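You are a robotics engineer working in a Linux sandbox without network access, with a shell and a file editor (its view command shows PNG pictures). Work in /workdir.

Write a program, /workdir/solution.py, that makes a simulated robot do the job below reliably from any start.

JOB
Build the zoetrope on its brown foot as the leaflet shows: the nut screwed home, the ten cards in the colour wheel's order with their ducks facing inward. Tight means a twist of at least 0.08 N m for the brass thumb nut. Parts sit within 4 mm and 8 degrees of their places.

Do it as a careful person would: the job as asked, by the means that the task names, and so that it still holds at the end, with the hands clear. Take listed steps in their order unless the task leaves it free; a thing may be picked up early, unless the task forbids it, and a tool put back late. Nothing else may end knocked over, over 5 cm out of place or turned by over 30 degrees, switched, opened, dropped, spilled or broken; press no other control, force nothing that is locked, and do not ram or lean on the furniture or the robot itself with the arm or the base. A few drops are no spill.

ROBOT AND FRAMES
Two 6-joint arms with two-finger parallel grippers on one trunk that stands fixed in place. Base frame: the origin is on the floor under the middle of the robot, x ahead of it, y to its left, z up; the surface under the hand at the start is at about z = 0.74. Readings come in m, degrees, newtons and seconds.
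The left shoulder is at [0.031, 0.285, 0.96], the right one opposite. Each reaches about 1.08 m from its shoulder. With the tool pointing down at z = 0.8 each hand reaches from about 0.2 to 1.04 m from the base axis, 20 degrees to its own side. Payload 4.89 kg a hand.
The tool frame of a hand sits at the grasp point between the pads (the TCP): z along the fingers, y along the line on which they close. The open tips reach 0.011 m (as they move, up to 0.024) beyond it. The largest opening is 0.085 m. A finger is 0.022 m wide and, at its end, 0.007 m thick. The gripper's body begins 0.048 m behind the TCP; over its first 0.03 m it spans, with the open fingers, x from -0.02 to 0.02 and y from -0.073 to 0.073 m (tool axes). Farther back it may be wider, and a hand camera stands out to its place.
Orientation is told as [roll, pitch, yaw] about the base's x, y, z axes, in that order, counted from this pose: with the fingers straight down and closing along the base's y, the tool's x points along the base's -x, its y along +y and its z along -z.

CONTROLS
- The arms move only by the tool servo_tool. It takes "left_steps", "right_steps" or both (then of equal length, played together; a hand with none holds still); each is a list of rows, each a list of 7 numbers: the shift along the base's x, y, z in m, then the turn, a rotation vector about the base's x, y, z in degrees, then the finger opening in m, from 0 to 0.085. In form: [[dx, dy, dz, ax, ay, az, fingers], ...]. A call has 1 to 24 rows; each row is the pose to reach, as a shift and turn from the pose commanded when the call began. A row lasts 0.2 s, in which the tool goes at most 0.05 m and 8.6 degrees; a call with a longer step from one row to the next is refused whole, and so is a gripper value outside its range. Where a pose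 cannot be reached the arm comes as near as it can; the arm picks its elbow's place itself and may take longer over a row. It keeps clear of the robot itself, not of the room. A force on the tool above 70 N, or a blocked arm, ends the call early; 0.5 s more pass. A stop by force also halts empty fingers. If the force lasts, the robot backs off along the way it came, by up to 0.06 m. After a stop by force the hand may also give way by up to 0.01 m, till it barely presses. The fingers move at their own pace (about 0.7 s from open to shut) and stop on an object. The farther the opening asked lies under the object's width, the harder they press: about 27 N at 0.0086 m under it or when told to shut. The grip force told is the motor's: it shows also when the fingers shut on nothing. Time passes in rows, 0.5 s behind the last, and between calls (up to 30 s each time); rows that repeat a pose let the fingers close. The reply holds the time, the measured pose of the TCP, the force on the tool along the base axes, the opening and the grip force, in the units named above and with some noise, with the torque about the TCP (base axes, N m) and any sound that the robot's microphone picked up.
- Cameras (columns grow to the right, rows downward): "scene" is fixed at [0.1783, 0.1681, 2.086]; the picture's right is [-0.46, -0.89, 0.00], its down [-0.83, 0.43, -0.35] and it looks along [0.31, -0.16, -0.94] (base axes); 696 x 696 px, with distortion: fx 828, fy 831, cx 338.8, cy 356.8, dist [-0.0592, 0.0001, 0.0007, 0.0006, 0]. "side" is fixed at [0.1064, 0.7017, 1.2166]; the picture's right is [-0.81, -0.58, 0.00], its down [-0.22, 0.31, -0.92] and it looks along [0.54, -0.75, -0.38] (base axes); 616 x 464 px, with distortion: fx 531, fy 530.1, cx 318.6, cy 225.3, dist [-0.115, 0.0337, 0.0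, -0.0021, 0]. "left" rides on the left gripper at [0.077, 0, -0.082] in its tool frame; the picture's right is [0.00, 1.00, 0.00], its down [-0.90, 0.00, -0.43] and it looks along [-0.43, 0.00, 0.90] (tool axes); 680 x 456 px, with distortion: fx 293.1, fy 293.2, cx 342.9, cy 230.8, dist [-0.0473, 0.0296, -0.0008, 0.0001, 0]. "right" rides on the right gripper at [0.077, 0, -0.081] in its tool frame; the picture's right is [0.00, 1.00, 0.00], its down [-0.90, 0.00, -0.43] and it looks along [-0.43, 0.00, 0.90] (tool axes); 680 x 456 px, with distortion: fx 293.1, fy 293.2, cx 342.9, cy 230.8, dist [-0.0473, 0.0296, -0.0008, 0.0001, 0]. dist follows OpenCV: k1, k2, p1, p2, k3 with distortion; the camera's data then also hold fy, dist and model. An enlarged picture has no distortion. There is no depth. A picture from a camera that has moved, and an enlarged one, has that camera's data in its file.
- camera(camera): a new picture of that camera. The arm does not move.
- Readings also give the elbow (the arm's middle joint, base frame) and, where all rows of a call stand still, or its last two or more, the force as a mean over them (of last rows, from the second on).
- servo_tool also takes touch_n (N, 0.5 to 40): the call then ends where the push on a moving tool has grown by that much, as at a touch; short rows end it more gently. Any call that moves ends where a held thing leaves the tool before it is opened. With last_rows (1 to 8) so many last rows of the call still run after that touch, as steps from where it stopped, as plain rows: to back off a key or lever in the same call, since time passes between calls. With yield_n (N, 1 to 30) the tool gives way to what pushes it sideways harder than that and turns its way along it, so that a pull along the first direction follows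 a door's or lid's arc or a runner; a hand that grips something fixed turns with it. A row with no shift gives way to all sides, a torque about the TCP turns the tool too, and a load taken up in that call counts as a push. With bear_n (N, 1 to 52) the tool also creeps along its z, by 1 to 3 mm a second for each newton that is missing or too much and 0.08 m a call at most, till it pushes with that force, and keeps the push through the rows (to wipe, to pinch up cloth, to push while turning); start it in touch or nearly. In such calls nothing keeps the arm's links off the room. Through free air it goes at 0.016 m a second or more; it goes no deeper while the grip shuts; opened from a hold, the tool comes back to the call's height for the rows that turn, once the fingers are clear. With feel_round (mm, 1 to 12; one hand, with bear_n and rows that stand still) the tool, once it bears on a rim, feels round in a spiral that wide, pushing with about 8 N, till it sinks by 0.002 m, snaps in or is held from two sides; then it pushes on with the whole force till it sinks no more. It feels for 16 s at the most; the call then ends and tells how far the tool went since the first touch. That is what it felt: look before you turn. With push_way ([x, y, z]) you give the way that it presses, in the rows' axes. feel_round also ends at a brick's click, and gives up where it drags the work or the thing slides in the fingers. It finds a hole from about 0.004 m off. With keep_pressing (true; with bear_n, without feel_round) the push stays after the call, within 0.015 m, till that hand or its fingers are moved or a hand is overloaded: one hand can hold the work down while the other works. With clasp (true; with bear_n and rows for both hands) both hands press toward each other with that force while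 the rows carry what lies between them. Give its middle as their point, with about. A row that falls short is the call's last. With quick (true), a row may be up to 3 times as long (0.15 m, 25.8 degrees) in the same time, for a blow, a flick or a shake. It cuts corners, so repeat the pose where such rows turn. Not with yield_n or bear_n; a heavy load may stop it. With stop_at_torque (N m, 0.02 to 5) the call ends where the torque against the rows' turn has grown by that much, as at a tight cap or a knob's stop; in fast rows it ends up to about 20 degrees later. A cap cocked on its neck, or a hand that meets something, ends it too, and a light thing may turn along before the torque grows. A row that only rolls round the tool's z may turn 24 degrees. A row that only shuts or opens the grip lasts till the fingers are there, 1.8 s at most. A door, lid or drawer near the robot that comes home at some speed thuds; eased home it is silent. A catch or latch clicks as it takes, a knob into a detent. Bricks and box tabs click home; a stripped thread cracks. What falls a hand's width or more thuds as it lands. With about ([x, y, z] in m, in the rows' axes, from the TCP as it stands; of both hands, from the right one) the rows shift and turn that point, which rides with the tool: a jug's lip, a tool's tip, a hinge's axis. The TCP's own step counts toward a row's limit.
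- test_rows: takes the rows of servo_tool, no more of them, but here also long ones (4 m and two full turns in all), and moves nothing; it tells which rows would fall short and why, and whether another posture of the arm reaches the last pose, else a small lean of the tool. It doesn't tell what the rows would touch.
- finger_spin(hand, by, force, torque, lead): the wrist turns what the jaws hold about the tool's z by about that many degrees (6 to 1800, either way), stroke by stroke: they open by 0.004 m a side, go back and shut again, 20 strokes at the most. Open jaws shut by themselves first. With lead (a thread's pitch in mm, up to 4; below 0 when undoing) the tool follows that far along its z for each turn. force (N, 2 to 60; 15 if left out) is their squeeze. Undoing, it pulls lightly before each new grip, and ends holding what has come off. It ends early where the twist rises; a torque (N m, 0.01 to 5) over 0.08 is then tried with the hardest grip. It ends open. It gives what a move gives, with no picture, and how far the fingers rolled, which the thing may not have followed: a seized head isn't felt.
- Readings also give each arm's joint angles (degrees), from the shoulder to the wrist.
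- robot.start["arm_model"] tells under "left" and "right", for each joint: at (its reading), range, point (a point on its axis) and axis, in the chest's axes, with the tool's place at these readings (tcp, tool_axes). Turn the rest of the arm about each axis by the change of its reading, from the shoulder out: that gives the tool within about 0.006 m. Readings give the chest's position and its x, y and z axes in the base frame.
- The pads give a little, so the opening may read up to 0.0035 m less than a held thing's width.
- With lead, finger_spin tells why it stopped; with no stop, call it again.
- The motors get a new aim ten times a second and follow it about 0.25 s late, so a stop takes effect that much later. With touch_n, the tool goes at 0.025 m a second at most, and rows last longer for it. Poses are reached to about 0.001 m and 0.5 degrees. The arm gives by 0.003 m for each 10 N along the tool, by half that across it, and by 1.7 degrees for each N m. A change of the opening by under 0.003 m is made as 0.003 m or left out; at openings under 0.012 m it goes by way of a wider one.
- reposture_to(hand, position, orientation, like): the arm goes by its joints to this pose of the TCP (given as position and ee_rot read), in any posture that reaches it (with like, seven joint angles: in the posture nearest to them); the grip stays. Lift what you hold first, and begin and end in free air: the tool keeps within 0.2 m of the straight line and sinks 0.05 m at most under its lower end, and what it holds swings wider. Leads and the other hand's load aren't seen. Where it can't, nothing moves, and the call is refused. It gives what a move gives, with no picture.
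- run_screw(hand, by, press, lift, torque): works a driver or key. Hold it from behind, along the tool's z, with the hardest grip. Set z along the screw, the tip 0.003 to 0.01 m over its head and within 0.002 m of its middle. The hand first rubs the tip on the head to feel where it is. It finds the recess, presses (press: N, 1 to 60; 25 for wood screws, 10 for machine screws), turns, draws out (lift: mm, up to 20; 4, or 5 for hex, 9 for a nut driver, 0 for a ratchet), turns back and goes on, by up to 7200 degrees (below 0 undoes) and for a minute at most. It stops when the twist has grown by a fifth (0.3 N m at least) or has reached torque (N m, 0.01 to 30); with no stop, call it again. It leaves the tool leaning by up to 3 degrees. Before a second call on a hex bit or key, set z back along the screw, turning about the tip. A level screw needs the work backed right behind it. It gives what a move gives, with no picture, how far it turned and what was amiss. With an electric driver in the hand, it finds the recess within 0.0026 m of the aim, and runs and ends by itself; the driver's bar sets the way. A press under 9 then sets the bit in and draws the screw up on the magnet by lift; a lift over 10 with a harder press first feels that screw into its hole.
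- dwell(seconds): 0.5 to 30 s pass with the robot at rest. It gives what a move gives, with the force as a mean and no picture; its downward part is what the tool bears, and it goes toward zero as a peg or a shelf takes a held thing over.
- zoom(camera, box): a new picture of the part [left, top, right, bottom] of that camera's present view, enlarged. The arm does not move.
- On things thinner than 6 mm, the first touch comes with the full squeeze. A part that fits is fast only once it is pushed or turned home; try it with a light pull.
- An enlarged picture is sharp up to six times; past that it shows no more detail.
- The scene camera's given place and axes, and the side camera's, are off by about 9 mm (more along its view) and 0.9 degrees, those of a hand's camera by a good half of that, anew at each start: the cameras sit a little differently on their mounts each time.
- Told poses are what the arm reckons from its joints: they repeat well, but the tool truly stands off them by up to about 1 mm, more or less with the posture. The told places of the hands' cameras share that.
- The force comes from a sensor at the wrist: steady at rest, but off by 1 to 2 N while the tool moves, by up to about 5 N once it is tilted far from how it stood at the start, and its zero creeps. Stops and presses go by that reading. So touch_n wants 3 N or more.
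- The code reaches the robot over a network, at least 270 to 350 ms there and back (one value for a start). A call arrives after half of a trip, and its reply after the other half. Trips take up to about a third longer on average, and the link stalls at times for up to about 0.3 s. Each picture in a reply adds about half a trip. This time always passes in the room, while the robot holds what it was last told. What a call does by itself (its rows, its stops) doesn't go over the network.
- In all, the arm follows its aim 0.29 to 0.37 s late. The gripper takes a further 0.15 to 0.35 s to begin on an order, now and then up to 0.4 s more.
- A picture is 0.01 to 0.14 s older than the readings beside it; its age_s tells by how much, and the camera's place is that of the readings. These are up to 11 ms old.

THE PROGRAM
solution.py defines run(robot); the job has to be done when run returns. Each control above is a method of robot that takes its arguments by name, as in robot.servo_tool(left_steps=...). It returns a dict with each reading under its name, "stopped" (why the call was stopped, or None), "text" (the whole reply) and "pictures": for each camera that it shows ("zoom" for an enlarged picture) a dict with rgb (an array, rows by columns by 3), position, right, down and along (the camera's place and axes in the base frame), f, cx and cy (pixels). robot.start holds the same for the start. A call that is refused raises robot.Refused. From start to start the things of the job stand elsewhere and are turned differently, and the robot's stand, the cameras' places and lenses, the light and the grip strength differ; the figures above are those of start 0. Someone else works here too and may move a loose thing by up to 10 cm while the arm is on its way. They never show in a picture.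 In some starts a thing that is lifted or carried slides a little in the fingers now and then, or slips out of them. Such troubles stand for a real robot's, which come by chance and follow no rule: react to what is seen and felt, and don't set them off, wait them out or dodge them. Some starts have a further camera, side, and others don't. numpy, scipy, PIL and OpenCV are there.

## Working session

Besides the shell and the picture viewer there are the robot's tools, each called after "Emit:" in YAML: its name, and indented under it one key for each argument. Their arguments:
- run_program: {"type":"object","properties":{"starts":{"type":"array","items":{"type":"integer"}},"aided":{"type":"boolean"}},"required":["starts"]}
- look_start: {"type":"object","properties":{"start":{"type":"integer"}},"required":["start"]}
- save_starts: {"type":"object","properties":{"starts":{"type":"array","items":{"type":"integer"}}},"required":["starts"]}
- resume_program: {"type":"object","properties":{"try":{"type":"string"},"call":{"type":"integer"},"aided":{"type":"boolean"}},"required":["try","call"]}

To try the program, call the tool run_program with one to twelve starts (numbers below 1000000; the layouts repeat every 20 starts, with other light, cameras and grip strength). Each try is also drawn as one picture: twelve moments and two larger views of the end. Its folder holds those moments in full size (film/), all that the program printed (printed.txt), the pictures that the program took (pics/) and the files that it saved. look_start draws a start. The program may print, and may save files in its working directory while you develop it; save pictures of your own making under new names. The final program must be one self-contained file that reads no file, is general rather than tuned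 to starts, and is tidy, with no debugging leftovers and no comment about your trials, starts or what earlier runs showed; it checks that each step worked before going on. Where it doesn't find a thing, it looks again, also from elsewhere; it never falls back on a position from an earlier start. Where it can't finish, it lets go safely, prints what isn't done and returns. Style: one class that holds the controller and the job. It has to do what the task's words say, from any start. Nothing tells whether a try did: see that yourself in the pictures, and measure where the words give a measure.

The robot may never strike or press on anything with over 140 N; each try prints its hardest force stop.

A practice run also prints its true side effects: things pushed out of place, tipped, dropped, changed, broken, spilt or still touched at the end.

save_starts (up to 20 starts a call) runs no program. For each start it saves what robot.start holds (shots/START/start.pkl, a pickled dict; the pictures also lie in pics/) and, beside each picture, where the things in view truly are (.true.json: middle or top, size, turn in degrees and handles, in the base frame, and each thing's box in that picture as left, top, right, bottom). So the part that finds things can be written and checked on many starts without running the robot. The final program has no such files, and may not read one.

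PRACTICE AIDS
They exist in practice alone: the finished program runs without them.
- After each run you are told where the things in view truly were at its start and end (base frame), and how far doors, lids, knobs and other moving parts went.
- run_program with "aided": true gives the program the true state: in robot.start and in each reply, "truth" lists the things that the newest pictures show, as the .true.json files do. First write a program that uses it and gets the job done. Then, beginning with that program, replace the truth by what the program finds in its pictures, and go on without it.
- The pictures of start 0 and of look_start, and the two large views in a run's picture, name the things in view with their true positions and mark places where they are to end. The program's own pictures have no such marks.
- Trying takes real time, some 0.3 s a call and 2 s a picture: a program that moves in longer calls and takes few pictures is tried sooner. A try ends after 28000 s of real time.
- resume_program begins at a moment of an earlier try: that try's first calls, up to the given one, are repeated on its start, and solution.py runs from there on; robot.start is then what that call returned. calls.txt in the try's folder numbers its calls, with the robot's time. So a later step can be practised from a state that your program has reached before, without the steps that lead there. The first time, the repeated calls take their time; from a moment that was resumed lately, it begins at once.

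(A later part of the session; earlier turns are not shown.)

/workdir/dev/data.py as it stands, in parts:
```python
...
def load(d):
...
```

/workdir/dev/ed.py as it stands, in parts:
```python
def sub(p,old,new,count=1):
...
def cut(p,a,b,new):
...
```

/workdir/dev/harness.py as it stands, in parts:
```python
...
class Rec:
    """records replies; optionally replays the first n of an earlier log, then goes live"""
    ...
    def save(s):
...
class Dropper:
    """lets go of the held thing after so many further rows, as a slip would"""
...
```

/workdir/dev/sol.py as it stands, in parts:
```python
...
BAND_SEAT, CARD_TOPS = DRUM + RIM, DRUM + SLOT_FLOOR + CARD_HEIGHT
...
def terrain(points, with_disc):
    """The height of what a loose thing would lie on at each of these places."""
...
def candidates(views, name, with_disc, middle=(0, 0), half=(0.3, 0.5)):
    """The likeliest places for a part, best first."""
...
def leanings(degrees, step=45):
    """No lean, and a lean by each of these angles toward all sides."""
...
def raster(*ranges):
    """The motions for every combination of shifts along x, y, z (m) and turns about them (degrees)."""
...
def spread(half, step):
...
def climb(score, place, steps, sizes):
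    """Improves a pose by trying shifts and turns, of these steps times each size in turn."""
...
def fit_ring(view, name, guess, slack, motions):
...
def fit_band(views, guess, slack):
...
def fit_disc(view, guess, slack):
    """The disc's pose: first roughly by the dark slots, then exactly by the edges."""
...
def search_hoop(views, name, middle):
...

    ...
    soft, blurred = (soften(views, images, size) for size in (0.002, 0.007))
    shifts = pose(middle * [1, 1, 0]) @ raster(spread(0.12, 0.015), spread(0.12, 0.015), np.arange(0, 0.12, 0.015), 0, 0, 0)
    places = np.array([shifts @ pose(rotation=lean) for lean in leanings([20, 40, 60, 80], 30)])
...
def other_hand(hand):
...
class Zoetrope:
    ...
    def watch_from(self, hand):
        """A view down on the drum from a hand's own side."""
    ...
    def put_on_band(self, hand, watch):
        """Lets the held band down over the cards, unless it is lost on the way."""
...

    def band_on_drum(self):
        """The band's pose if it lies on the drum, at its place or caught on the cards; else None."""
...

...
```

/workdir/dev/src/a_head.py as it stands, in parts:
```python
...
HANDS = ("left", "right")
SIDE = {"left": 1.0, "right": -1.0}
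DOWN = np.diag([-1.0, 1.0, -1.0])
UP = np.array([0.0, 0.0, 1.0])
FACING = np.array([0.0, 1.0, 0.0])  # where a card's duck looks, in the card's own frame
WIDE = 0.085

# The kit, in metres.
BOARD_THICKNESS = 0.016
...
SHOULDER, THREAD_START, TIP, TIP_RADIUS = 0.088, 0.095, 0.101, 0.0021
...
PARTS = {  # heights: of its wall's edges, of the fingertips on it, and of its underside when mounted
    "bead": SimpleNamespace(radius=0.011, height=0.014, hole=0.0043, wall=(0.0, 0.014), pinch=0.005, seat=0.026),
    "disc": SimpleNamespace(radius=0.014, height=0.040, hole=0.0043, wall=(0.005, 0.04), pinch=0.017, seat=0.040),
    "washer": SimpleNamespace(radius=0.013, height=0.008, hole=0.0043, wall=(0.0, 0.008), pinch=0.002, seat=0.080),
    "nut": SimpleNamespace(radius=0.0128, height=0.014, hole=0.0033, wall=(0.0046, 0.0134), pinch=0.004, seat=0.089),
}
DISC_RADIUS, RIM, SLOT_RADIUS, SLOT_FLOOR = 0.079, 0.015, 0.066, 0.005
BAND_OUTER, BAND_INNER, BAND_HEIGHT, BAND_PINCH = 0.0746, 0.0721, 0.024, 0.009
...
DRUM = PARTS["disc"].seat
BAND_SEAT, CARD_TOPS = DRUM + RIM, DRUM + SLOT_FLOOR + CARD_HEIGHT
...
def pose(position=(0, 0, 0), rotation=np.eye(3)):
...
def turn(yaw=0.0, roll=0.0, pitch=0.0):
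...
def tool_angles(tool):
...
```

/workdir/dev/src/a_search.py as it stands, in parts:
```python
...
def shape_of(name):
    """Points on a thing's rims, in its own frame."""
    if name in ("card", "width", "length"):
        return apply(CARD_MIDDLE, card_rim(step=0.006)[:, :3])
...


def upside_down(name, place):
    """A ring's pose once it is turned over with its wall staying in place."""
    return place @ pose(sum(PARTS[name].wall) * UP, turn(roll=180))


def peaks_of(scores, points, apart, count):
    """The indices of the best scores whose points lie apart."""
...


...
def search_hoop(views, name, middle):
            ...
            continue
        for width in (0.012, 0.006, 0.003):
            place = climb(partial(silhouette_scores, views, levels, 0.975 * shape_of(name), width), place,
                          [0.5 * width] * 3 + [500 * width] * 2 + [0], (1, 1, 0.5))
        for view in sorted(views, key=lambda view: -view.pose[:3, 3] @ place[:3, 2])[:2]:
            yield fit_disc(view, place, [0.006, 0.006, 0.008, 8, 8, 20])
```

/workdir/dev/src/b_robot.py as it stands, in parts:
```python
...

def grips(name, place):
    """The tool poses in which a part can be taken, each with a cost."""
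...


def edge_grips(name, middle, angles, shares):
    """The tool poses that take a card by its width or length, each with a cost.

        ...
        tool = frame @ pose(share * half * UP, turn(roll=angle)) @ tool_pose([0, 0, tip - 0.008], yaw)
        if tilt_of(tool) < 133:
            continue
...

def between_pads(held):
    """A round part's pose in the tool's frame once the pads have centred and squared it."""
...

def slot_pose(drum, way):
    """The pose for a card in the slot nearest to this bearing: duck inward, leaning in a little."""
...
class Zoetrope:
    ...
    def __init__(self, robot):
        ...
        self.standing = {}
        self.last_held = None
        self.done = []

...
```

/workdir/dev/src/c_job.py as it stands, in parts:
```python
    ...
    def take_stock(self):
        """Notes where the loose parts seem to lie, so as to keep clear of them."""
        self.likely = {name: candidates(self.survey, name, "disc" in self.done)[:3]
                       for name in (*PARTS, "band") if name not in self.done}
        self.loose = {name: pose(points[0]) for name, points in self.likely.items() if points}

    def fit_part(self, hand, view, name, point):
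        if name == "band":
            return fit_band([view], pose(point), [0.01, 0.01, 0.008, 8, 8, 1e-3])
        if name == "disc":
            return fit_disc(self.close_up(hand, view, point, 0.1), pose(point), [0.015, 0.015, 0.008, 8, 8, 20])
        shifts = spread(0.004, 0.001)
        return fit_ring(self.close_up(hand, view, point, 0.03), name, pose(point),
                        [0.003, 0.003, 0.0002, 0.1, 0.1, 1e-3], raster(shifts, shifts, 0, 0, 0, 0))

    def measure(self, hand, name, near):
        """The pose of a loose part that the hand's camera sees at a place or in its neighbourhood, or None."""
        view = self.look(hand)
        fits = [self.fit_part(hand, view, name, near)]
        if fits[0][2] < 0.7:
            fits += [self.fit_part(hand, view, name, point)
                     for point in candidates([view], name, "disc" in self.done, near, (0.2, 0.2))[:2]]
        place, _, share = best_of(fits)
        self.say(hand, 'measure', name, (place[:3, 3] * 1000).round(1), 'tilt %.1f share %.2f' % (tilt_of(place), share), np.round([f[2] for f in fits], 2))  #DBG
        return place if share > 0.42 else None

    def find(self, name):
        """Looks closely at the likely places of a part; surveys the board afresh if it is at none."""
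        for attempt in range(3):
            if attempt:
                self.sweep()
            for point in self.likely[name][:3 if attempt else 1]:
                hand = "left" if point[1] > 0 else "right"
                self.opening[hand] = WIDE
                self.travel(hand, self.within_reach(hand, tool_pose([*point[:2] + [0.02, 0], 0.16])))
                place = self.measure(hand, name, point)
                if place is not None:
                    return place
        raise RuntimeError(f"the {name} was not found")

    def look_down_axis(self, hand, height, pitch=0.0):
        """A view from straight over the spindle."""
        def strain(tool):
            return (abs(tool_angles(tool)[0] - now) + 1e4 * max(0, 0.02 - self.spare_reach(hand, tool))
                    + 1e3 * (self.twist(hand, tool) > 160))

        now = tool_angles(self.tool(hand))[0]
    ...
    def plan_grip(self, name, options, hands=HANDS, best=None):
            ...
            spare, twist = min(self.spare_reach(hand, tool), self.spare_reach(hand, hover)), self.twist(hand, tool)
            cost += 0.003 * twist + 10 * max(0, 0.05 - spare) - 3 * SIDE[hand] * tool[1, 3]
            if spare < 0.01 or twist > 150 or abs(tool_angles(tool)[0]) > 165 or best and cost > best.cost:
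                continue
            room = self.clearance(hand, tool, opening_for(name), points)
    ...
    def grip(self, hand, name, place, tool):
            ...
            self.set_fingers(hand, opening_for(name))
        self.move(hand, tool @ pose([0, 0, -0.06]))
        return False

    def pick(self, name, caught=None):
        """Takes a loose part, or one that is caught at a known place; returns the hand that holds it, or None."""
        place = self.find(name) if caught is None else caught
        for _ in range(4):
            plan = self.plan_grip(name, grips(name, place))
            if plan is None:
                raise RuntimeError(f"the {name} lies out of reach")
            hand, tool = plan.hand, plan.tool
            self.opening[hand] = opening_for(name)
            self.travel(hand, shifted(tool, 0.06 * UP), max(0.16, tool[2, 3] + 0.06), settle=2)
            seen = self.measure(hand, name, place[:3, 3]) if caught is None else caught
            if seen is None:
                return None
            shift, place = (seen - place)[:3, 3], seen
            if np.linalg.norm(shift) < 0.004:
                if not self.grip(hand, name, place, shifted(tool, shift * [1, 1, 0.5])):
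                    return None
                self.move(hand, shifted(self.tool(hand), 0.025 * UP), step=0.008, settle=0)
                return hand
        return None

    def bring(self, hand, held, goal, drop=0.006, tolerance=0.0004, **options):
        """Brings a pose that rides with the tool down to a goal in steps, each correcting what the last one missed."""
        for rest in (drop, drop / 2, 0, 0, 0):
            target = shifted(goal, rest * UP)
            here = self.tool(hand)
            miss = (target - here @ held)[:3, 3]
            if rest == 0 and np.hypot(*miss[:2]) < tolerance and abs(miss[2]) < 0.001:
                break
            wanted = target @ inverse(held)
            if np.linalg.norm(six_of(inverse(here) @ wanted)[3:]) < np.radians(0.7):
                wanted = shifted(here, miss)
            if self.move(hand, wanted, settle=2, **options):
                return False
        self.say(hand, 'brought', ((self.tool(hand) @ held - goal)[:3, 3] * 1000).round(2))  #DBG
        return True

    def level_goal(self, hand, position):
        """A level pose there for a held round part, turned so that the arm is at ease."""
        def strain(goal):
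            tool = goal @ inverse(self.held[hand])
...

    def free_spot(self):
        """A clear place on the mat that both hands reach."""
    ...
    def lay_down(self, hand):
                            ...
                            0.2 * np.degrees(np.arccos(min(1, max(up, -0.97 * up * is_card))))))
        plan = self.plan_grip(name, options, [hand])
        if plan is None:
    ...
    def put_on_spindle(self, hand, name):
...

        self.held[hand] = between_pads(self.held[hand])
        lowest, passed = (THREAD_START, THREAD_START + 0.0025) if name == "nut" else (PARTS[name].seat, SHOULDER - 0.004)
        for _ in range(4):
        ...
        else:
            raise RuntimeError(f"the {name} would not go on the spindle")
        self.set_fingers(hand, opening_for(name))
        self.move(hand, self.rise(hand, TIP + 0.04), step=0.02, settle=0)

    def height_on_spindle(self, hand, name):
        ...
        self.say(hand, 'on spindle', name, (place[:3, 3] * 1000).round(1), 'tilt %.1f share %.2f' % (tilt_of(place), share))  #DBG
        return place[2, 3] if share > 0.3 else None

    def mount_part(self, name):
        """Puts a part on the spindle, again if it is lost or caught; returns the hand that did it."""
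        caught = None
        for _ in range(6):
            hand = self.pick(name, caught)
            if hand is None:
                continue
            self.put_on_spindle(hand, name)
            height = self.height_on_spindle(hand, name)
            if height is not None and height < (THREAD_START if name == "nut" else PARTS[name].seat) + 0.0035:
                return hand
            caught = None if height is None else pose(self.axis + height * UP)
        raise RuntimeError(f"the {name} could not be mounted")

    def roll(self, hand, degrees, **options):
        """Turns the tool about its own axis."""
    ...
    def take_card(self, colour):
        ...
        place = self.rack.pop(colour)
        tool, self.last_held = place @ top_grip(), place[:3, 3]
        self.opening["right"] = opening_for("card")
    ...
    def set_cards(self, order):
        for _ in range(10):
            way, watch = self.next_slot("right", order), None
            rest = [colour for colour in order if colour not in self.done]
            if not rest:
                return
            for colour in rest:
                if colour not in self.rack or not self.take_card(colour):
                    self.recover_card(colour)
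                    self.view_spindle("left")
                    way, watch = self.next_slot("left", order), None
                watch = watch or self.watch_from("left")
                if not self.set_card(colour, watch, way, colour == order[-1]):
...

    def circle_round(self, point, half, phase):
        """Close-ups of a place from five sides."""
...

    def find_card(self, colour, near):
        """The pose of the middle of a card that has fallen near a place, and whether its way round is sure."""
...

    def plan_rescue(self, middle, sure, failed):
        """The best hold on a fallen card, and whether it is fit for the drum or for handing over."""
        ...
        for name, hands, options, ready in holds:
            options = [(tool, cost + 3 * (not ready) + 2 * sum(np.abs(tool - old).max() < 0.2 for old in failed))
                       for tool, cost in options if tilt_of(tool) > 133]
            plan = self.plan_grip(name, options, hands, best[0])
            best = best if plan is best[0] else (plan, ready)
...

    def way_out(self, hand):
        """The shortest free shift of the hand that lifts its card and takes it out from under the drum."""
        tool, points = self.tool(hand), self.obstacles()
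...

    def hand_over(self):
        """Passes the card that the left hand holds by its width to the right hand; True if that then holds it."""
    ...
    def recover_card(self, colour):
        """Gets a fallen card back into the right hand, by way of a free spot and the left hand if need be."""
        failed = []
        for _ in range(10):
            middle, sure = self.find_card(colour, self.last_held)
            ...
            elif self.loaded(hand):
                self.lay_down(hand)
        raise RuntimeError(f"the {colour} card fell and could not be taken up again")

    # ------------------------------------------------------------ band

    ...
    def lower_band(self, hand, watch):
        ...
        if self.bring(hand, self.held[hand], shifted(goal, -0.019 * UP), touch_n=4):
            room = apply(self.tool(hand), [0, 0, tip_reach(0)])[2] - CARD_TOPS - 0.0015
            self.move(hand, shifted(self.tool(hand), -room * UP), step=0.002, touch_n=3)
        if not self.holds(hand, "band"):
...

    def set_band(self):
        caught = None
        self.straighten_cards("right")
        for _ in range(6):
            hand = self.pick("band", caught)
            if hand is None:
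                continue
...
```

```bash
cd /workdir/dev; cp -r src src_029; python3 - <<'E'
from ed import *
# --- grips
cut('b_robot.py','def grips(name, place):','def edge_grips','''def ring_grip(lean, pinch):
    """The tool pose across an upright ring, leaning about its closing line, with the fingertips at this height."""
    corner = 0.011 * np.sin(np.radians(lean))
    return tool_pose([-1.2 * corner, 0, max(pinch, abs(corner) + 0.0005)], pitch=lean) @ pose([0, 0, -tip_reach(0)])


def grips(name, place):
    """The tool poses in which a part can be taken and mounted, each with a cost."""
    if name == "band":
        wall = [(BAND_OUTER + BAND_INNER) / 2, 0, BAND_HEIGHT - BAND_PINCH]
        holds = [(pose(wall, turn(pitch=outward)) @ tool_pose((0, 0, 0), yaw, 0, lean) @ pose([0, 0, -tip_reach(0)]),
                  0.05 * outward + 0.1 * abs(lean)) for outward in (0, 12) for lean in (0, -15, 15) for yaw in (-90, 90)]
    else:
        holds = [(ring_grip(lean, PARTS[name].pinch), 0.04 * abs(lean) + 0.3 * (lean != 0))
                 for lean in ((0, -15, 15, -30, 30) if name == "disc" else (0, -8, -16, -24))]
    options = [(place @ pose(rotation=turn(yaw)) @ hold, cost) for hold, cost in holds
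               for yaw in range(0, 360, 10 if name == "band" else 15)]
    return [(tool, cost) for tool, cost in options if tilt_of(tool) > STEEPEST]


def askew(name, place):
    """By how many degrees a thing is tilted from lying flat, the right way up where it has one."""
    up = place[2, 1] if name in CARD_HOLDS else place[2, 2]
    over = 0.97 if name in CARD_HOLDS else -1.0 if name in ("disc", "nut") else 1.0
    return np.degrees(np.arccos(np.clip(max(up, -over * up), -1, 1)))


def slanted_grips(name, place):
    """The tool poses that take a ring however it lies; those that can set it upright cost least."""
    middle, lowest = apply(place, np.mean(PARTS[name].wall) * UP), apply(place, shape_of(name))[:, 2].min()
    tools = [pose([*middle[:2], max(lowest, middle[2] - 0.008)], turn(yaw)) @ ring_grip(lean, 0.002)
             for lean in (0, -15, 15, -30, 30, -38, 38, -46, 46) for yaw in range(0, 360, 5)]
    return [(tool, 0.02 * (180 - tilt_of(tool)) + 0.1 * max(0, askew(name, pose(rotation=DOWN) @ inverse(tool) @ place) - 50))
            for tool in tools if abs(tool[:3, 1] @ place[:3, 2]) < 0.08]


''')
sub('b_robot.py','if tilt_of(tool) < 133:','if tilt_of(tool) < STEEPEST:')
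sub('c_job.py','if tilt_of(tool) > 133]','if tilt_of(tool) > STEEPEST]')
sub('a_head.py','WIDE = 0.085\n','WIDE = 0.085\nSTEEPEST = 133.0  # the tool\'s axis is never nearer to upward than this\n')
sub('a_head.py','DISC_RADIUS, RIM,','RINGS = ("bead", "washer", "nut")\nCARD_HOLDS = ("card", "width", "length")  # by its faces, or edge to edge\nDISC_RADIUS, RIM,')
sub('a_search.py','if name in ("card", "width", "length"):','if name in CARD_HOLDS:')
cut('b_robot.py','def between_pads(held):','def slot_pose','''def between_pads(name, held):
    """A round part's pose in the tool's frame once the pads have squared it and, unless it is the band, centred it."""
    axis, tips = held[:3, 2] * [1, 0, 1] / np.hypot(held[0, 2], held[2, 2]), tip_reach(0) * UP
    origin = tips + Rotation.from_rotvec(np.cross(held[:3, 2], axis)).apply(held[:3, 3] - tips)
    return pose(origin * [1, name == "band", 1], np.c_[np.cross([0, 1.0, 0], axis), [0, 1, 0], axis])


''')
sub('c_job.py','''        self.held[hand] = between_pads(self.held[hand])
''','')
sub('b_robot.py','        self.last_held = None\n','        self.last_place = np.zeros(3)\n        self.failed = []\n')
import re
for f in ('b_robot.py','c_job.py'):
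    p='src/'+f; s=open(p).read().replace('last_held','last_place'); open(p,'w').write(s)
# --- finding
cut('c_job.py','    def fit_part(self','    def look_down_axis','''    def fit_part(self, hand, view, name, point):
        if name == "band":
            return fit_band([view], pose(point), [0.01, 0.01, 0.008, 8, 8, 1e-3])
        if name == "disc":
            return fit_disc(self.close_up(hand, view, point, 0.1), pose(point), [0.015, 0.015, 0.008, 8, 8, 20])
        near, shifts = self.close_up(hand, view, point, 0.03), spread(0.004, 0.001)
        guesses = [pose(point), pose(point + PARTS[name].height * UP, turn(roll=180))][:1 + (name == "nut")]
        fits = [fit_ring(near, name, guess, [0.003, 0.003, 0.0002, 0.1, 0.1, 1e-3], raster(shifts, shifts, 0, 0, 0, 0))  #DBG
                         for guess in guesses]; print('   ways', np.round([f[2] for f in fits], 2)) if name == "nut" else 0  #DBG
        return best_of([fit_ring(near, name, guess, [0.003, 0.003, 0.0002, 0.1, 0.1, 1e-3],
                                 raster(shifts, shifts, 0, 0, 0, 0)) for guess in guesses])

    def measure(self, hand, name, near):
        """The pose of a part that the hand's camera sees lying upright at a place or in its neighbourhood, or None."""
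        view = self.look(hand)
        fits = [self.fit_part(hand, view, name, near)]
        if fits[0][2] < 0.7:
            fits += [self.fit_part(hand, view, name, point)
                     for point in candidates([view], name, "disc" in self.done, near, (0.2, 0.2))[:2]]
        place, _, share = best_of(fits)
        self.say(hand, 'measure', name, (place[:3, 3] * 1000).round(1), 'tilt %.1f share %.2f' % (tilt_of(place), share), np.round([f[2] for f in fits], 2))  #DBG
        return place if share > (0.62 if name in RINGS else 0.42) and tilt_of(place) < 20 else None

    def circle_round(self, point, half, phase, height=0.25):
        """Close-ups of a place from five sides."""
        hand, views = "left" if point[1] > 0.1 else "right", []
        self.opening[hand] = WIDE
        middle = np.clip(-self.posture(hand, tool_pose(point))[1], -15, 15) + phase
        yaws = middle + np.array([-130, -65, 0, 65, 130])
        for yaw in yaws if tool_angles(self.tool(hand))[0] < middle else yaws[::-1]:
            camera = np.minimum(point * [1, 1, 0] - 0.17 * heading(yaw) + height * UP, [0.2, 1, 1])
            self.travel(hand, self.within_reach(hand, self.viewpoint(hand, camera, yaw)), height - 0.09, settle=2)
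            views.append(self.close_up(hand, self.look(hand), point, half))
        return views

    def search_part(self, name, near, phase=12):
        """The pose of a part that lies anyhow near a place, by views from all sides; or None."""
        search, close, height = (search_ring, 0.05, 0.25) if name in RINGS else (search_hoop, 0.11, 0.28)
        for half, turned in ((0.14, phase), (close, -phase)):
            place, _, share = best_of(search(self.circle_round(near, half, turned, height), name, near))
            near = apply(place, shape_of(name).mean(0))
            self.say("right", 'search', name, (near * 1000).round(1), 'tilt %.1f share %.2f' % (tilt_of(place), share))  #DBG
        if name not in ("disc", "nut") and tilt_of(place) > 90:
            place = upside_down(name, place)
        return place if share > 0.38 else None

    def find(self, name):
        """A part's pose, and whether it shows from above. Looks where it was last, then surveys the board afresh."""
        points = [self.last_place * [1, 1, self.last_place[2] < 0.02]]
        for count, phase in ((0, 12), (3, -20), (8, 0)):
            if count:
                self.sweep()
                points = [*self.likely[name][:count], self.last_place]
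            for point in points:
                hand = "left" if point[1] > 0 else "right"
                self.opening[hand] = WIDE
                self.travel(hand, self.within_reach(hand, tool_pose([*point[:2] + [0.02, 0], 0.16 if name in RINGS else 0.18])))
                place = self.measure(hand, name, point)
                if place is not None:
                    return place, True
            for point in points:
                place = self.search_part(name, point, phase)
                if place is not None:
                    return place, False
        raise RuntimeError(f"the {name} was not found")

''')
cut('c_job.py','    def circle_round(self, point, half, phase):','    def find_card','')
sub('c_job.py','candidates(self.survey, name, "disc" in self.done)[:3]\n                       for','candidates(self.survey, name, "disc" in self.done)\n                       for')
cut('a_search.py','def upside_down','def peaks_of','''def upside_down(name, place):
    """A ring's or the band's pose once it is turned over with its wall staying in place."""
    return place @ pose((BAND_HEIGHT if name == "band" else sum(PARTS[name].wall)) * UP, turn(roll=180))


''')
sub('a_search.py','''        for width in (0.012, 0.006, 0.003):
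            place = climb(partial(silhouette_scores, views, levels, 0.975 * shape_of(name), width), place,
                          [0.5 * width] * 3 + [500 * width] * 2 + [0], (1, 1, 0.5))
        for view in sorted(views, key=lambda view: -view.pose[:3, 3] @ place[:3, 2])[:2]:
            yield fit_disc(view, place, [0.006, 0.006, 0.008, 8, 8, 20])''','''        other = place
        for width in (0.012, 0.006, 0.003):
            other = climb(partial(silhouette_scores, views, levels, 0.975 * shape_of(name), width), other,
                          [0.5 * width] * 3 + [500 * width] * 2 + [0], (1, 1, 0.5))
        facing = sorted(views, key=lambda view: -view.pose[:3, 3] @ place[:3, 2])
        for view, guess in zip(facing[:2] + facing[:1], (other, other, place)):
            yield fit_disc(view, guess, [0.006, 0.006, 0.008, 8, 8, 20])''')
# --- picking
sub('c_job.py','''            cost += 0.003 * twist + 10 * max(0, 0.05 - spare) - 3 * SIDE[hand] * tool[1, 3]
''','''            cost += 0.003 * twist + 10 * max(0, 0.05 - spare) - 3 * SIDE[hand] * tool[1, 3]
            cost += 2 * sum(np.abs((tool - old) * [1, 1, 1, 10]).max() < 0.2 for old in self.failed)
''')
sub('c_job.py','''        self.move(hand, tool @ pose([0, 0, -0.06]))
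        return False
''','''        self.failed.append(tool)
        self.move(hand, tool @ pose([0, 0, -0.06]))
        return False
''')
cut('c_job.py','    def pick(self','    def bring(','''    def pick(self, name, caught=None):
        """Takes a loose part, or one that is caught at a known place; returns the hand that holds it, or None."""
        place, plain = self.find(name) if caught is None else (caught, False)
        for _ in range(4):
            self.last_place = place[:3, 3]
            plan = self.plan_grip(name, grips(name, place))
            under = "disc" in self.done and under_drum(apply(place, shape_of(name)) - self.axis)
            if name in RINGS and caught is None and (plan is None or plan.room < 0.001 or tilt_of(place) > 12 or under):
                plan = self.plan_grip(name, slanted_grips(name, place))
                if plan is not None and self.lift_out(plan, place):
                    self.lay_down(plan.hand)
                return None
            if plan is None:
                raise RuntimeError(f"the {name} lies out of reach")
            hand, tool = plan.hand, plan.tool
            self.opening[hand] = opening_for(name)
            hover = shifted(tool, 0.06 * UP) if plain else tool @ pose([0, 0, -0.06])
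            self.travel(hand, hover, max(0.16 if plain else 0.2, hover[2, 3]), settle=2)
            seen = self.measure(hand, name, place[:3, 3]) if plain else place
            if seen is None:
                place, plain = self.search_part(name, place[:3, 3]), False
                if place is None:
                    return None
                continue
            shift, place = (seen - place)[:3, 3], seen
            if np.linalg.norm(shift) < 0.004:
                return self.take(hand, name, place, shifted(tool, shift * [1, 1, 0.5]))
        return None

    def take(self, hand, name, place, tool):
        """Grips a round part and lifts it, over everything if it hangs askew; returns the hand, or None."""
        if not self.grip(hand, name, place, tool):
            return None
        self.held[hand] = between_pads(name, self.held[hand])
        self.move(hand, shifted(self.tool(hand), 0.025 * UP), step=0.008, settle=0)
        if tilt_of(place) > 15 and self.loaded(hand):
            lowest = apply(self.carried(hand), shape_of(name))[:, 2].min()
            height = CARD_TOPS if name == "band" else TIP
            self.move(hand, self.within_reach(hand, shifted(self.tool(hand), max(0, height + 0.015 - lowest) * UP)), step=0.02)
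        return hand

    def way_out(self, hand):
        """The shortest free shift of the hand that lifts what it holds and takes that out from under the drum."""
        tool, points = self.tool(hand), self.obstacles(self.load[hand])
        shape = apply(self.carried(hand), shape_of(self.load[hand]))
        points = cKDTree(points[np.linalg.norm(points - tool[:3, 3], axis=1) < 0.16])

        def trouble(shift):
            gaps = np.array([(points.query(shape + share * shift)[0].min(),
                              self.clearance(hand, shifted(tool, share * shift), self.width(hand), points.data))
                             for share in (0.25, 0.5, 0.75, 1)])
            return (np.hypot(*shift[:2]) + 0.2 * ("disc" in self.done and under_drum(shape + shift - self.axis))
                    + 0.1 * (terrain(shape + shift, False) < 0).mean() + 5 * np.maximum(0, 0.008 - gaps).sum())

        return min((length * heading(way) + height * UP for length in np.arange(0, 0.1, 0.015)
                    for way in range(0, 360, 20 if length else 360) for height in (0.022, 0.008)), key=trouble)

    def lift_out(self, plan, place):
        """Takes a fallen thing as planned and lifts it clear; True if the hand then holds it."""
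        hand = plan.hand
        self.opening[hand] = opening_for(plan.name)
        self.travel(hand, plan.tool @ pose([0, 0, -0.07]), 0.17, settle=2)
        self.look(hand)
        if self.grip(hand, plan.name, place, plan.tool):
            shift = self.way_out(hand)
            self.say(hand, 'lift', (shift * 1000).round())  #DBG
            self.move(hand, shifted(self.tool(hand), shift), step=0.005, touch_n=5)
            self.failed += [plan.tool] * (not self.loaded(hand))
        return self.loaded(hand)

''')
cut('c_job.py','    def way_out(self, hand):\n        """The shortest free shift of the hand that lifts its card','    def hand_over','')
sub('b_robot.py','def slot_pose','''def under_drum(points):
    """Whether any of these points, counted from the foot of the spindle, has the drum over it."""
    return bool(((np.linalg.norm(points[:, :2], axis=1) < DISC_RADIUS + 0.003) & (points[:, 2] < DRUM)).any())


def slot_pose''')
cut('c_job.py','    def free_spot(self):','        plan = self.plan_grip(name, options, [hand])','''    def free_spot(self, name):
        """A clear place for a thing on the mat that both hands reach."""
        spots = plane_points(np.array([-0.02, 0.1, 0]), (0.1, 0.16), 0.02).reshape(-1, 3)
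        room = np.linalg.norm((spots[:, None] - self.obstacles(name))[..., :2], axis=-1).min(1)
        reach = [min(self.spare_reach(hand, tool_pose(spot + 0.1 * UP)) for hand in HANDS) for spot in spots]
        return spots[(np.minimum(room, 0.11) + 2 * np.minimum(reach, 0.02)).argmax()]

    def lay_down(self, hand):
        """Sets what a hand holds on a free spot, as flat as the arm can."""
        name, held = self.load[hand], self.held[hand]
        spot, shape, options = self.free_spot(name), apply(held, shape_of(name)), []
        for lean, yaw in product(leanings([15, 30, 38, 45]), range(0, 360, 15)):
            tool = pose(rotation=lean @ turn(yaw) @ DOWN)
            points = apply(tool, shape)
            options.append((shifted(tool, spot - np.r_[points.mean(0)[:2], points[:, 2].min()]), 0.2 * askew(name, tool @ held)))
''')
sub('c_job.py','''        else:
            raise RuntimeError(f"the {name} would not go on the spindle")
        self.set_fingers(hand, opening_for(name))
''','''        else:
            self.lay_down(hand)
        self.set_fingers(hand, opening_for(name))
''')
sub('c_job.py','return place[2, 3] if share > 0.3 else None','return place[2, 3] if share > (0.6 if name in ("bead", "washer") else 0.3) else None')
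cut('c_job.py','    def mount_part','    def roll','''    def mount_part(self, name):
        """Puts a part on the spindle, again if it is lost or caught; returns the hand that did it."""
        caught, self.last_place = None, [*self.likely[name], self.axis][0]
        for _ in range(12):
            hand, caught = self.pick(name, caught), None
            if hand is None:
                continue
            self.put_on_spindle(hand, name)
            height = self.height_on_spindle(hand, name)
            if height is not None and height < (THREAD_START if name == "nut" else PARTS[name].seat) + 0.0035:
                return hand
            caught = None if height is None else pose(self.axis + height * UP)
        raise RuntimeError(f"the {name} could not be mounted")

''')
sub('c_job.py','def plan_rescue(self, middle, sure, failed):','def plan_rescue(self, middle, sure):')
sub('c_job.py','''            options = [(tool, cost + 3 * (not ready) + 2 * sum(np.abs(tool - old).max() < 0.2 for old in failed))
                       for tool, cost in options if tilt_of(tool) > STEEPEST]
''','''            options = [(tool, cost + 3 * (not ready)) for tool, cost in options if tilt_of(tool) > STEEPEST]
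''')
cut('c_job.py','        failed = []\n','        raise RuntimeError(f"the {colour} card fell and could not','''        for _ in range(10):
            middle, sure = self.find_card(colour, self.last_place)
            plan, ready = self.plan_rescue(middle, sure)
            if plan is None:
                break
            self.last_place = middle[:3, 3]
            if self.lift_out(plan, middle @ inverse(CARD_MIDDLE)) and ready and (plan.hand == "right" or self.hand_over()):
                return
            if self.loaded(plan.hand):
                self.lay_down(plan.hand)
''')
cut('c_job.py','    def set_band(self):','            if hand is None:','''    def set_band(self):
        self.straighten_cards("right")
        caught, self.last_place = None, [*self.likely["band"], self.axis][0]
        for _ in range(10):
            hand, caught = self.pick("band", caught), None
''')
sub('c_job.py','''            room = apply(self.tool(hand), [0, 0, tip_reach(0)])[2] - CARD_TOPS - 0.0015
''','''            room = apply(self.tool(hand), [[x, 0, tip_reach(0)] for x in (-0.011, 0.011)])[:, 2].min() - CARD_TOPS - 0.0015
''')
E
./build.sh; python3 -c "import sol"; grep -n "def set_band" -A 16 src/c_job.py
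```

```text
746:    def set_band(self):
747-        self.straighten_cards("right")
748-        caught, self.last_place = None, [*self.likely["band"], self.axis][0]
749-        for _ in range(10):
750-            hand, caught = self.pick("band", caught), None
751-            if hand is None:
752-                continue
753-            self.put_on_band(hand, self.watch_from(other_hand(hand)))
754-            caught = self.band_on_drum()
755-            if caught is not None and caught[2, 3] < BAND_SEAT + 0.004 and tilt_of(caught) < 4:
756-                return
757-        raise RuntimeError("the band could not be put on")
758-
759-    # ------------------------------------------------------------ the whole job
760-
761-    def build(self):
762-        self.set_up()
```

```bash
cd /workdir/dev; grep -h 'band on drum' ../runs/0[12][0-9]_*/dbg.txt | sed 's/.*drum \(\[[^]]*\]\) tilt \([0-9.]*\) share \([0-9.]*\).*/\3 \2 \1/' | sort -n | head -40 | tr '\n' ';'; echo; cat wrap021.py
```

```text
0.30 0.3 [-58.3   2.7  56.4];0.32 0.4 [-57.6   1.7  55.9];
import sys, traceback, pickle, copy
sys.path.insert(0,'/workdir/dev')
from sol021 import *
from harness import Rec, Dropper
np.set_printoptions(precision=4,suppress=True,linewidth=200,legacy='1.25')
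NAMES=dict(bead='bearing bead',disc='drum disc',washer='thick washer',nut='brass thumb nut',band='drum band')
def pk(v):
    v=copy.copy(v); v.rgb=v.rgb.astype(np.uint8); v.hidden=v.hidden.astype(np.uint8); return v
class Z(Zoetrope):
    def C(self):
        C=np.array(self.robot.truth['zoetrope foot']['centre'])-self.axis; C[2]=.756; return C
    def true(self,colour):
        T=[{**t,'p':np.array(t['centre'])-self.C()} for t in self.robot.now if t['name']==NAMES.get(colour,'picture card')]
        if colour in NAMES: return T[0] if T else None
        return T[list(COLOURS).index(colour)] if len(T)==10 else None
    def note(self,colour,views,point,place,share):
        t=self.true(colour); self.looks+=1
        if self.looks>14: raise RuntimeError('too long')
        if t is None: print('FOUND ?',(place[:3,3]*1000).round(),share); return
        print('FOUND',self.robot.k,colour,'err %.1f share %.2f'%(np.linalg.norm(t['p']-place[:3,3])*1e3,share),(t['p']*1000).round(),t['yaw'],t['tilt'])
        pickle.dump((colour,point,[pk(v) for v in views],t,dict(self.rack),dict(self.standing),self.axis,dict(self.board),self.mount),self.f); self.f.flush()
    def build(self):
        self.set_up(); self.read_rack()
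        self.travel("right", self.within_reach("right", tool_pose([0.09, -0.2, 0.23])))
        self.survey.append(self.look("right")); self.take_stock(); self.view_spindle("right")
        for name in ("bead","disc"):
            self.mount_part(name); self.done.append(name)
        order=['red']+[str(c) for c in self.rng.permutation(list(COLOURS)[1:])]; first=int(self.rng.integers(1,5))
        way=self.next_slot("right",order); watch=self.watch_from("left")
        for i,colour in enumerate(order[:first+4]):
            n=len(self.standing); self.looks=0
            if not self.take_card(colour): print('no card',colour); return
            if i>=first: self.dropper.hand="right"; self.dropper.left=int(self.rng.integers(8,26))
            if self.set_card(colour,watch,way,False): way=STATION; continue
            self.next_slot("right",order)
            if len(self.standing)<=i:
                self.recover_card(colour); self.view_spindle("left")
                way=self.next_slot("left",order); watch=self.watch_from("left"); ok=self.set_card(colour,watch,way,False); t=self.true(colour); print('RECOVERED',colour,ok,t and ((t['p']*1000).round(),t['tilt'],round(wrap(t['yaw']+90-bearing(t['p']-self.axis)))))
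                if not ok: return
            way=self.next_slot("right",order); watch=self.watch_from("left")
def run(robot):
    keep=sys.stdout; sys.stdout=open('dbg.txt','w',buffering=1); msg='ok'
    d=Dropper(robot); r=Rec(d); z=Z(r); z.dropper=d; z.rng=np.random.default_rng(int(abs(r.start['left_position'][0])*1e6+abs(r.start['right_position'][1])*1e4)); z.f=open('found.pkl','wb')
    try: z.run()
    except Exception as e: traceback.print_exc(file=sys.stdout); msg=repr(e)
    r.save(); sys.stdout=keep; print(msg, z.done[-1:])
```

```bash
cd /workdir/dev; python3 - <<'E'
from ed import *
cut('c_job.py','    def band_on_drum','    # ------------------------------------------------------------ the whole job','''    def band_in_place(self, place):
        return place is not None and np.linalg.norm(place[:3, 3] - self.axis - BAND_SEAT * UP) < 0.005 and tilt_of(place) < 4

    def band_on_drum(self):
        """The band's pose if both cameras see it on the drum; else None."""
        views = [self.watch_from(hand) for hand in HANDS]
        views = [self.close_up(hand, view, self.axis + 0.08 * UP, 0.11) for hand, view in zip(HANDS, views)]
        guesses = [pose(self.axis + height * UP) for height in (BAND_SEAT, CARD_TOPS)]
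        guesses += [pose(self.axis + 0.09 * UP, lean) for lean in leanings([20])]
        place, _, share = best_of([fit_band(views, guess, [0.006, 0.006, 0.01, 6, 6, 1e-3]) for guess in guesses])
        self.say("right", 'band on drum', (place[:3, 3] * 1000).round(1), 'tilt %.1f share %.2f' % (tilt_of(place), share))  #DBG
        return place if share > 0.2 else None

    def set_band(self):
        """Puts the band on, again if it is lost or caught on the cards."""
        self.straighten_cards("right")
        place, self.last_place = None, [*self.likely["band"], self.axis][0]
        for _ in range(10):
            hand, place = self.pick("band", place), None
            if hand is not None:
                self.put_on_band(hand, self.watch_from(other_hand(hand)))
                place = self.band_on_drum()
            if not self.band_in_place(place):
                place = self.search_part("band", self.last_place)
            if self.band_in_place(place):
                return
        raise RuntimeError("the band could not be put on")

''')
sub('c_job.py','return place if share > 0.38 else None','return place if share > (0.24 if name == "band" else 0.38) else None')
sub('a_search.py','np.arange(0, 0.12, 0.015), 0, 0, 0)','np.arange(0, 0.13, 0.016), 0, 0, 0)')
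E
./build.sh; cp sol.py sol030.py; cat > wrap030.py <<'E'
import sys, traceback, pickle, copy
sys.path.insert(0,'/workdir/dev')
from sol030 import *
from harness import Rec, Dropper
np.set_printoptions(precision=4,suppress=True,linewidth=200,legacy='1.25')
NAMES=dict(bead='bearing bead',disc='drum disc',washer='thick washer',nut='brass thumb nut',band='drum band')
class Z(Zoetrope):
    drops=dict(bead=2,disc=2,washer=2,nut=2,band=3)
    def C(self):
        C=np.array(self.robot.truth['zoetrope foot']['centre'])-self.axis; C[2]=.756; return C
    def true(self,name):
        t=self.robot.truth.get(NAMES[name]); return t and ((np.array(t['centre'])-self.C())*1000).round().tolist()+[t['tilt']]
    def take(self,hand,name,*a):
        self.arm=name; return super().take(hand,name,*a)
    def grip(self,hand,name,*a):
        ok=super().grip(hand,name,*a); arm,self.arm=getattr(self,'arm',None),None
        if ok and arm and self.drops.get(name):
            self.drops={**self.drops,name:self.drops[name]-1}; self.dropper.hand=hand; self.dropper.left=int(self.rng.integers(5,19)); print('ARM',name,self.dropper.left)
        return ok
    def set_fingers(self,hand,opening):
        self.dropper.left=None; super().set_fingers(hand,opening)
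    def measure(self,hand,name,near):
        p=super().measure(hand,name,near); print('   TRUE',name,self.true(name)); return p
    def search_part(self,name,*a):
        p=super().search_part(name,*a); print('   TRUE',name,self.true(name)); return p
    def note(self,*a): pass
    def mount_part(self,name):
        h=super().mount_part(name); print('MOUNTED',name,self.true(name)); return h
def run(robot):
    keep=sys.stdout; sys.stdout=open('dbg.txt','w',buffering=1); msg='ok'
    d=Dropper(robot); r=Rec(d); z=Z(r); z.dropper=d; z.rng=np.random.default_rng(int(abs(r.start['left_position'][0])*1e6+abs(r.start['right_position'][1])*1e4))
    try: z.run()
    except Exception as e: traceback.print_exc(file=sys.stdout); msg=repr(e)
    r.save(); sys.stdout=keep; print(msg, z.done[-1:])
E
cp wrap030.py ../solution.py; cat > showr.sh <<'E'
#!/bin/bash
for d in "$@"; do echo == $d; grep -v -e '^   cand' -e 'drum scores' -e brought -e '^   seen' -e ' drum \[-[0-9. -]*\] yaw' -e ' standing ' -e 'in slot' -e 'r card \[' -e 'gripped' -e ' spindle \[' -e lowered -e '^rack' -e '^wheel' -e ' held [a-z]* \[' -e SOUND -e 'ways' -e '^ARM' /workdir/runs/$d/dbg.txt | awk '/^plan/{p=$0; next} {if(p)print p; p=""; print}' | sed 's/ | tcp.*//; s/np.float64//g; s/stopped in row [0-9]* ([a-z]* hand)://; s/the force on the tool changed[^[]*/touch /; s/; the commanded[^[]*/ /; s/array//; s/^\[[0-9]* \([0-9]*\)s\]/\1/; s/  */ /g' | awk '/TRUE/{printf " %s",$0; next}{printf "\n%s",$0}' | cut -c1-150; echo; done
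E
chmod +x showr.sh
```

```text
(no output)
```

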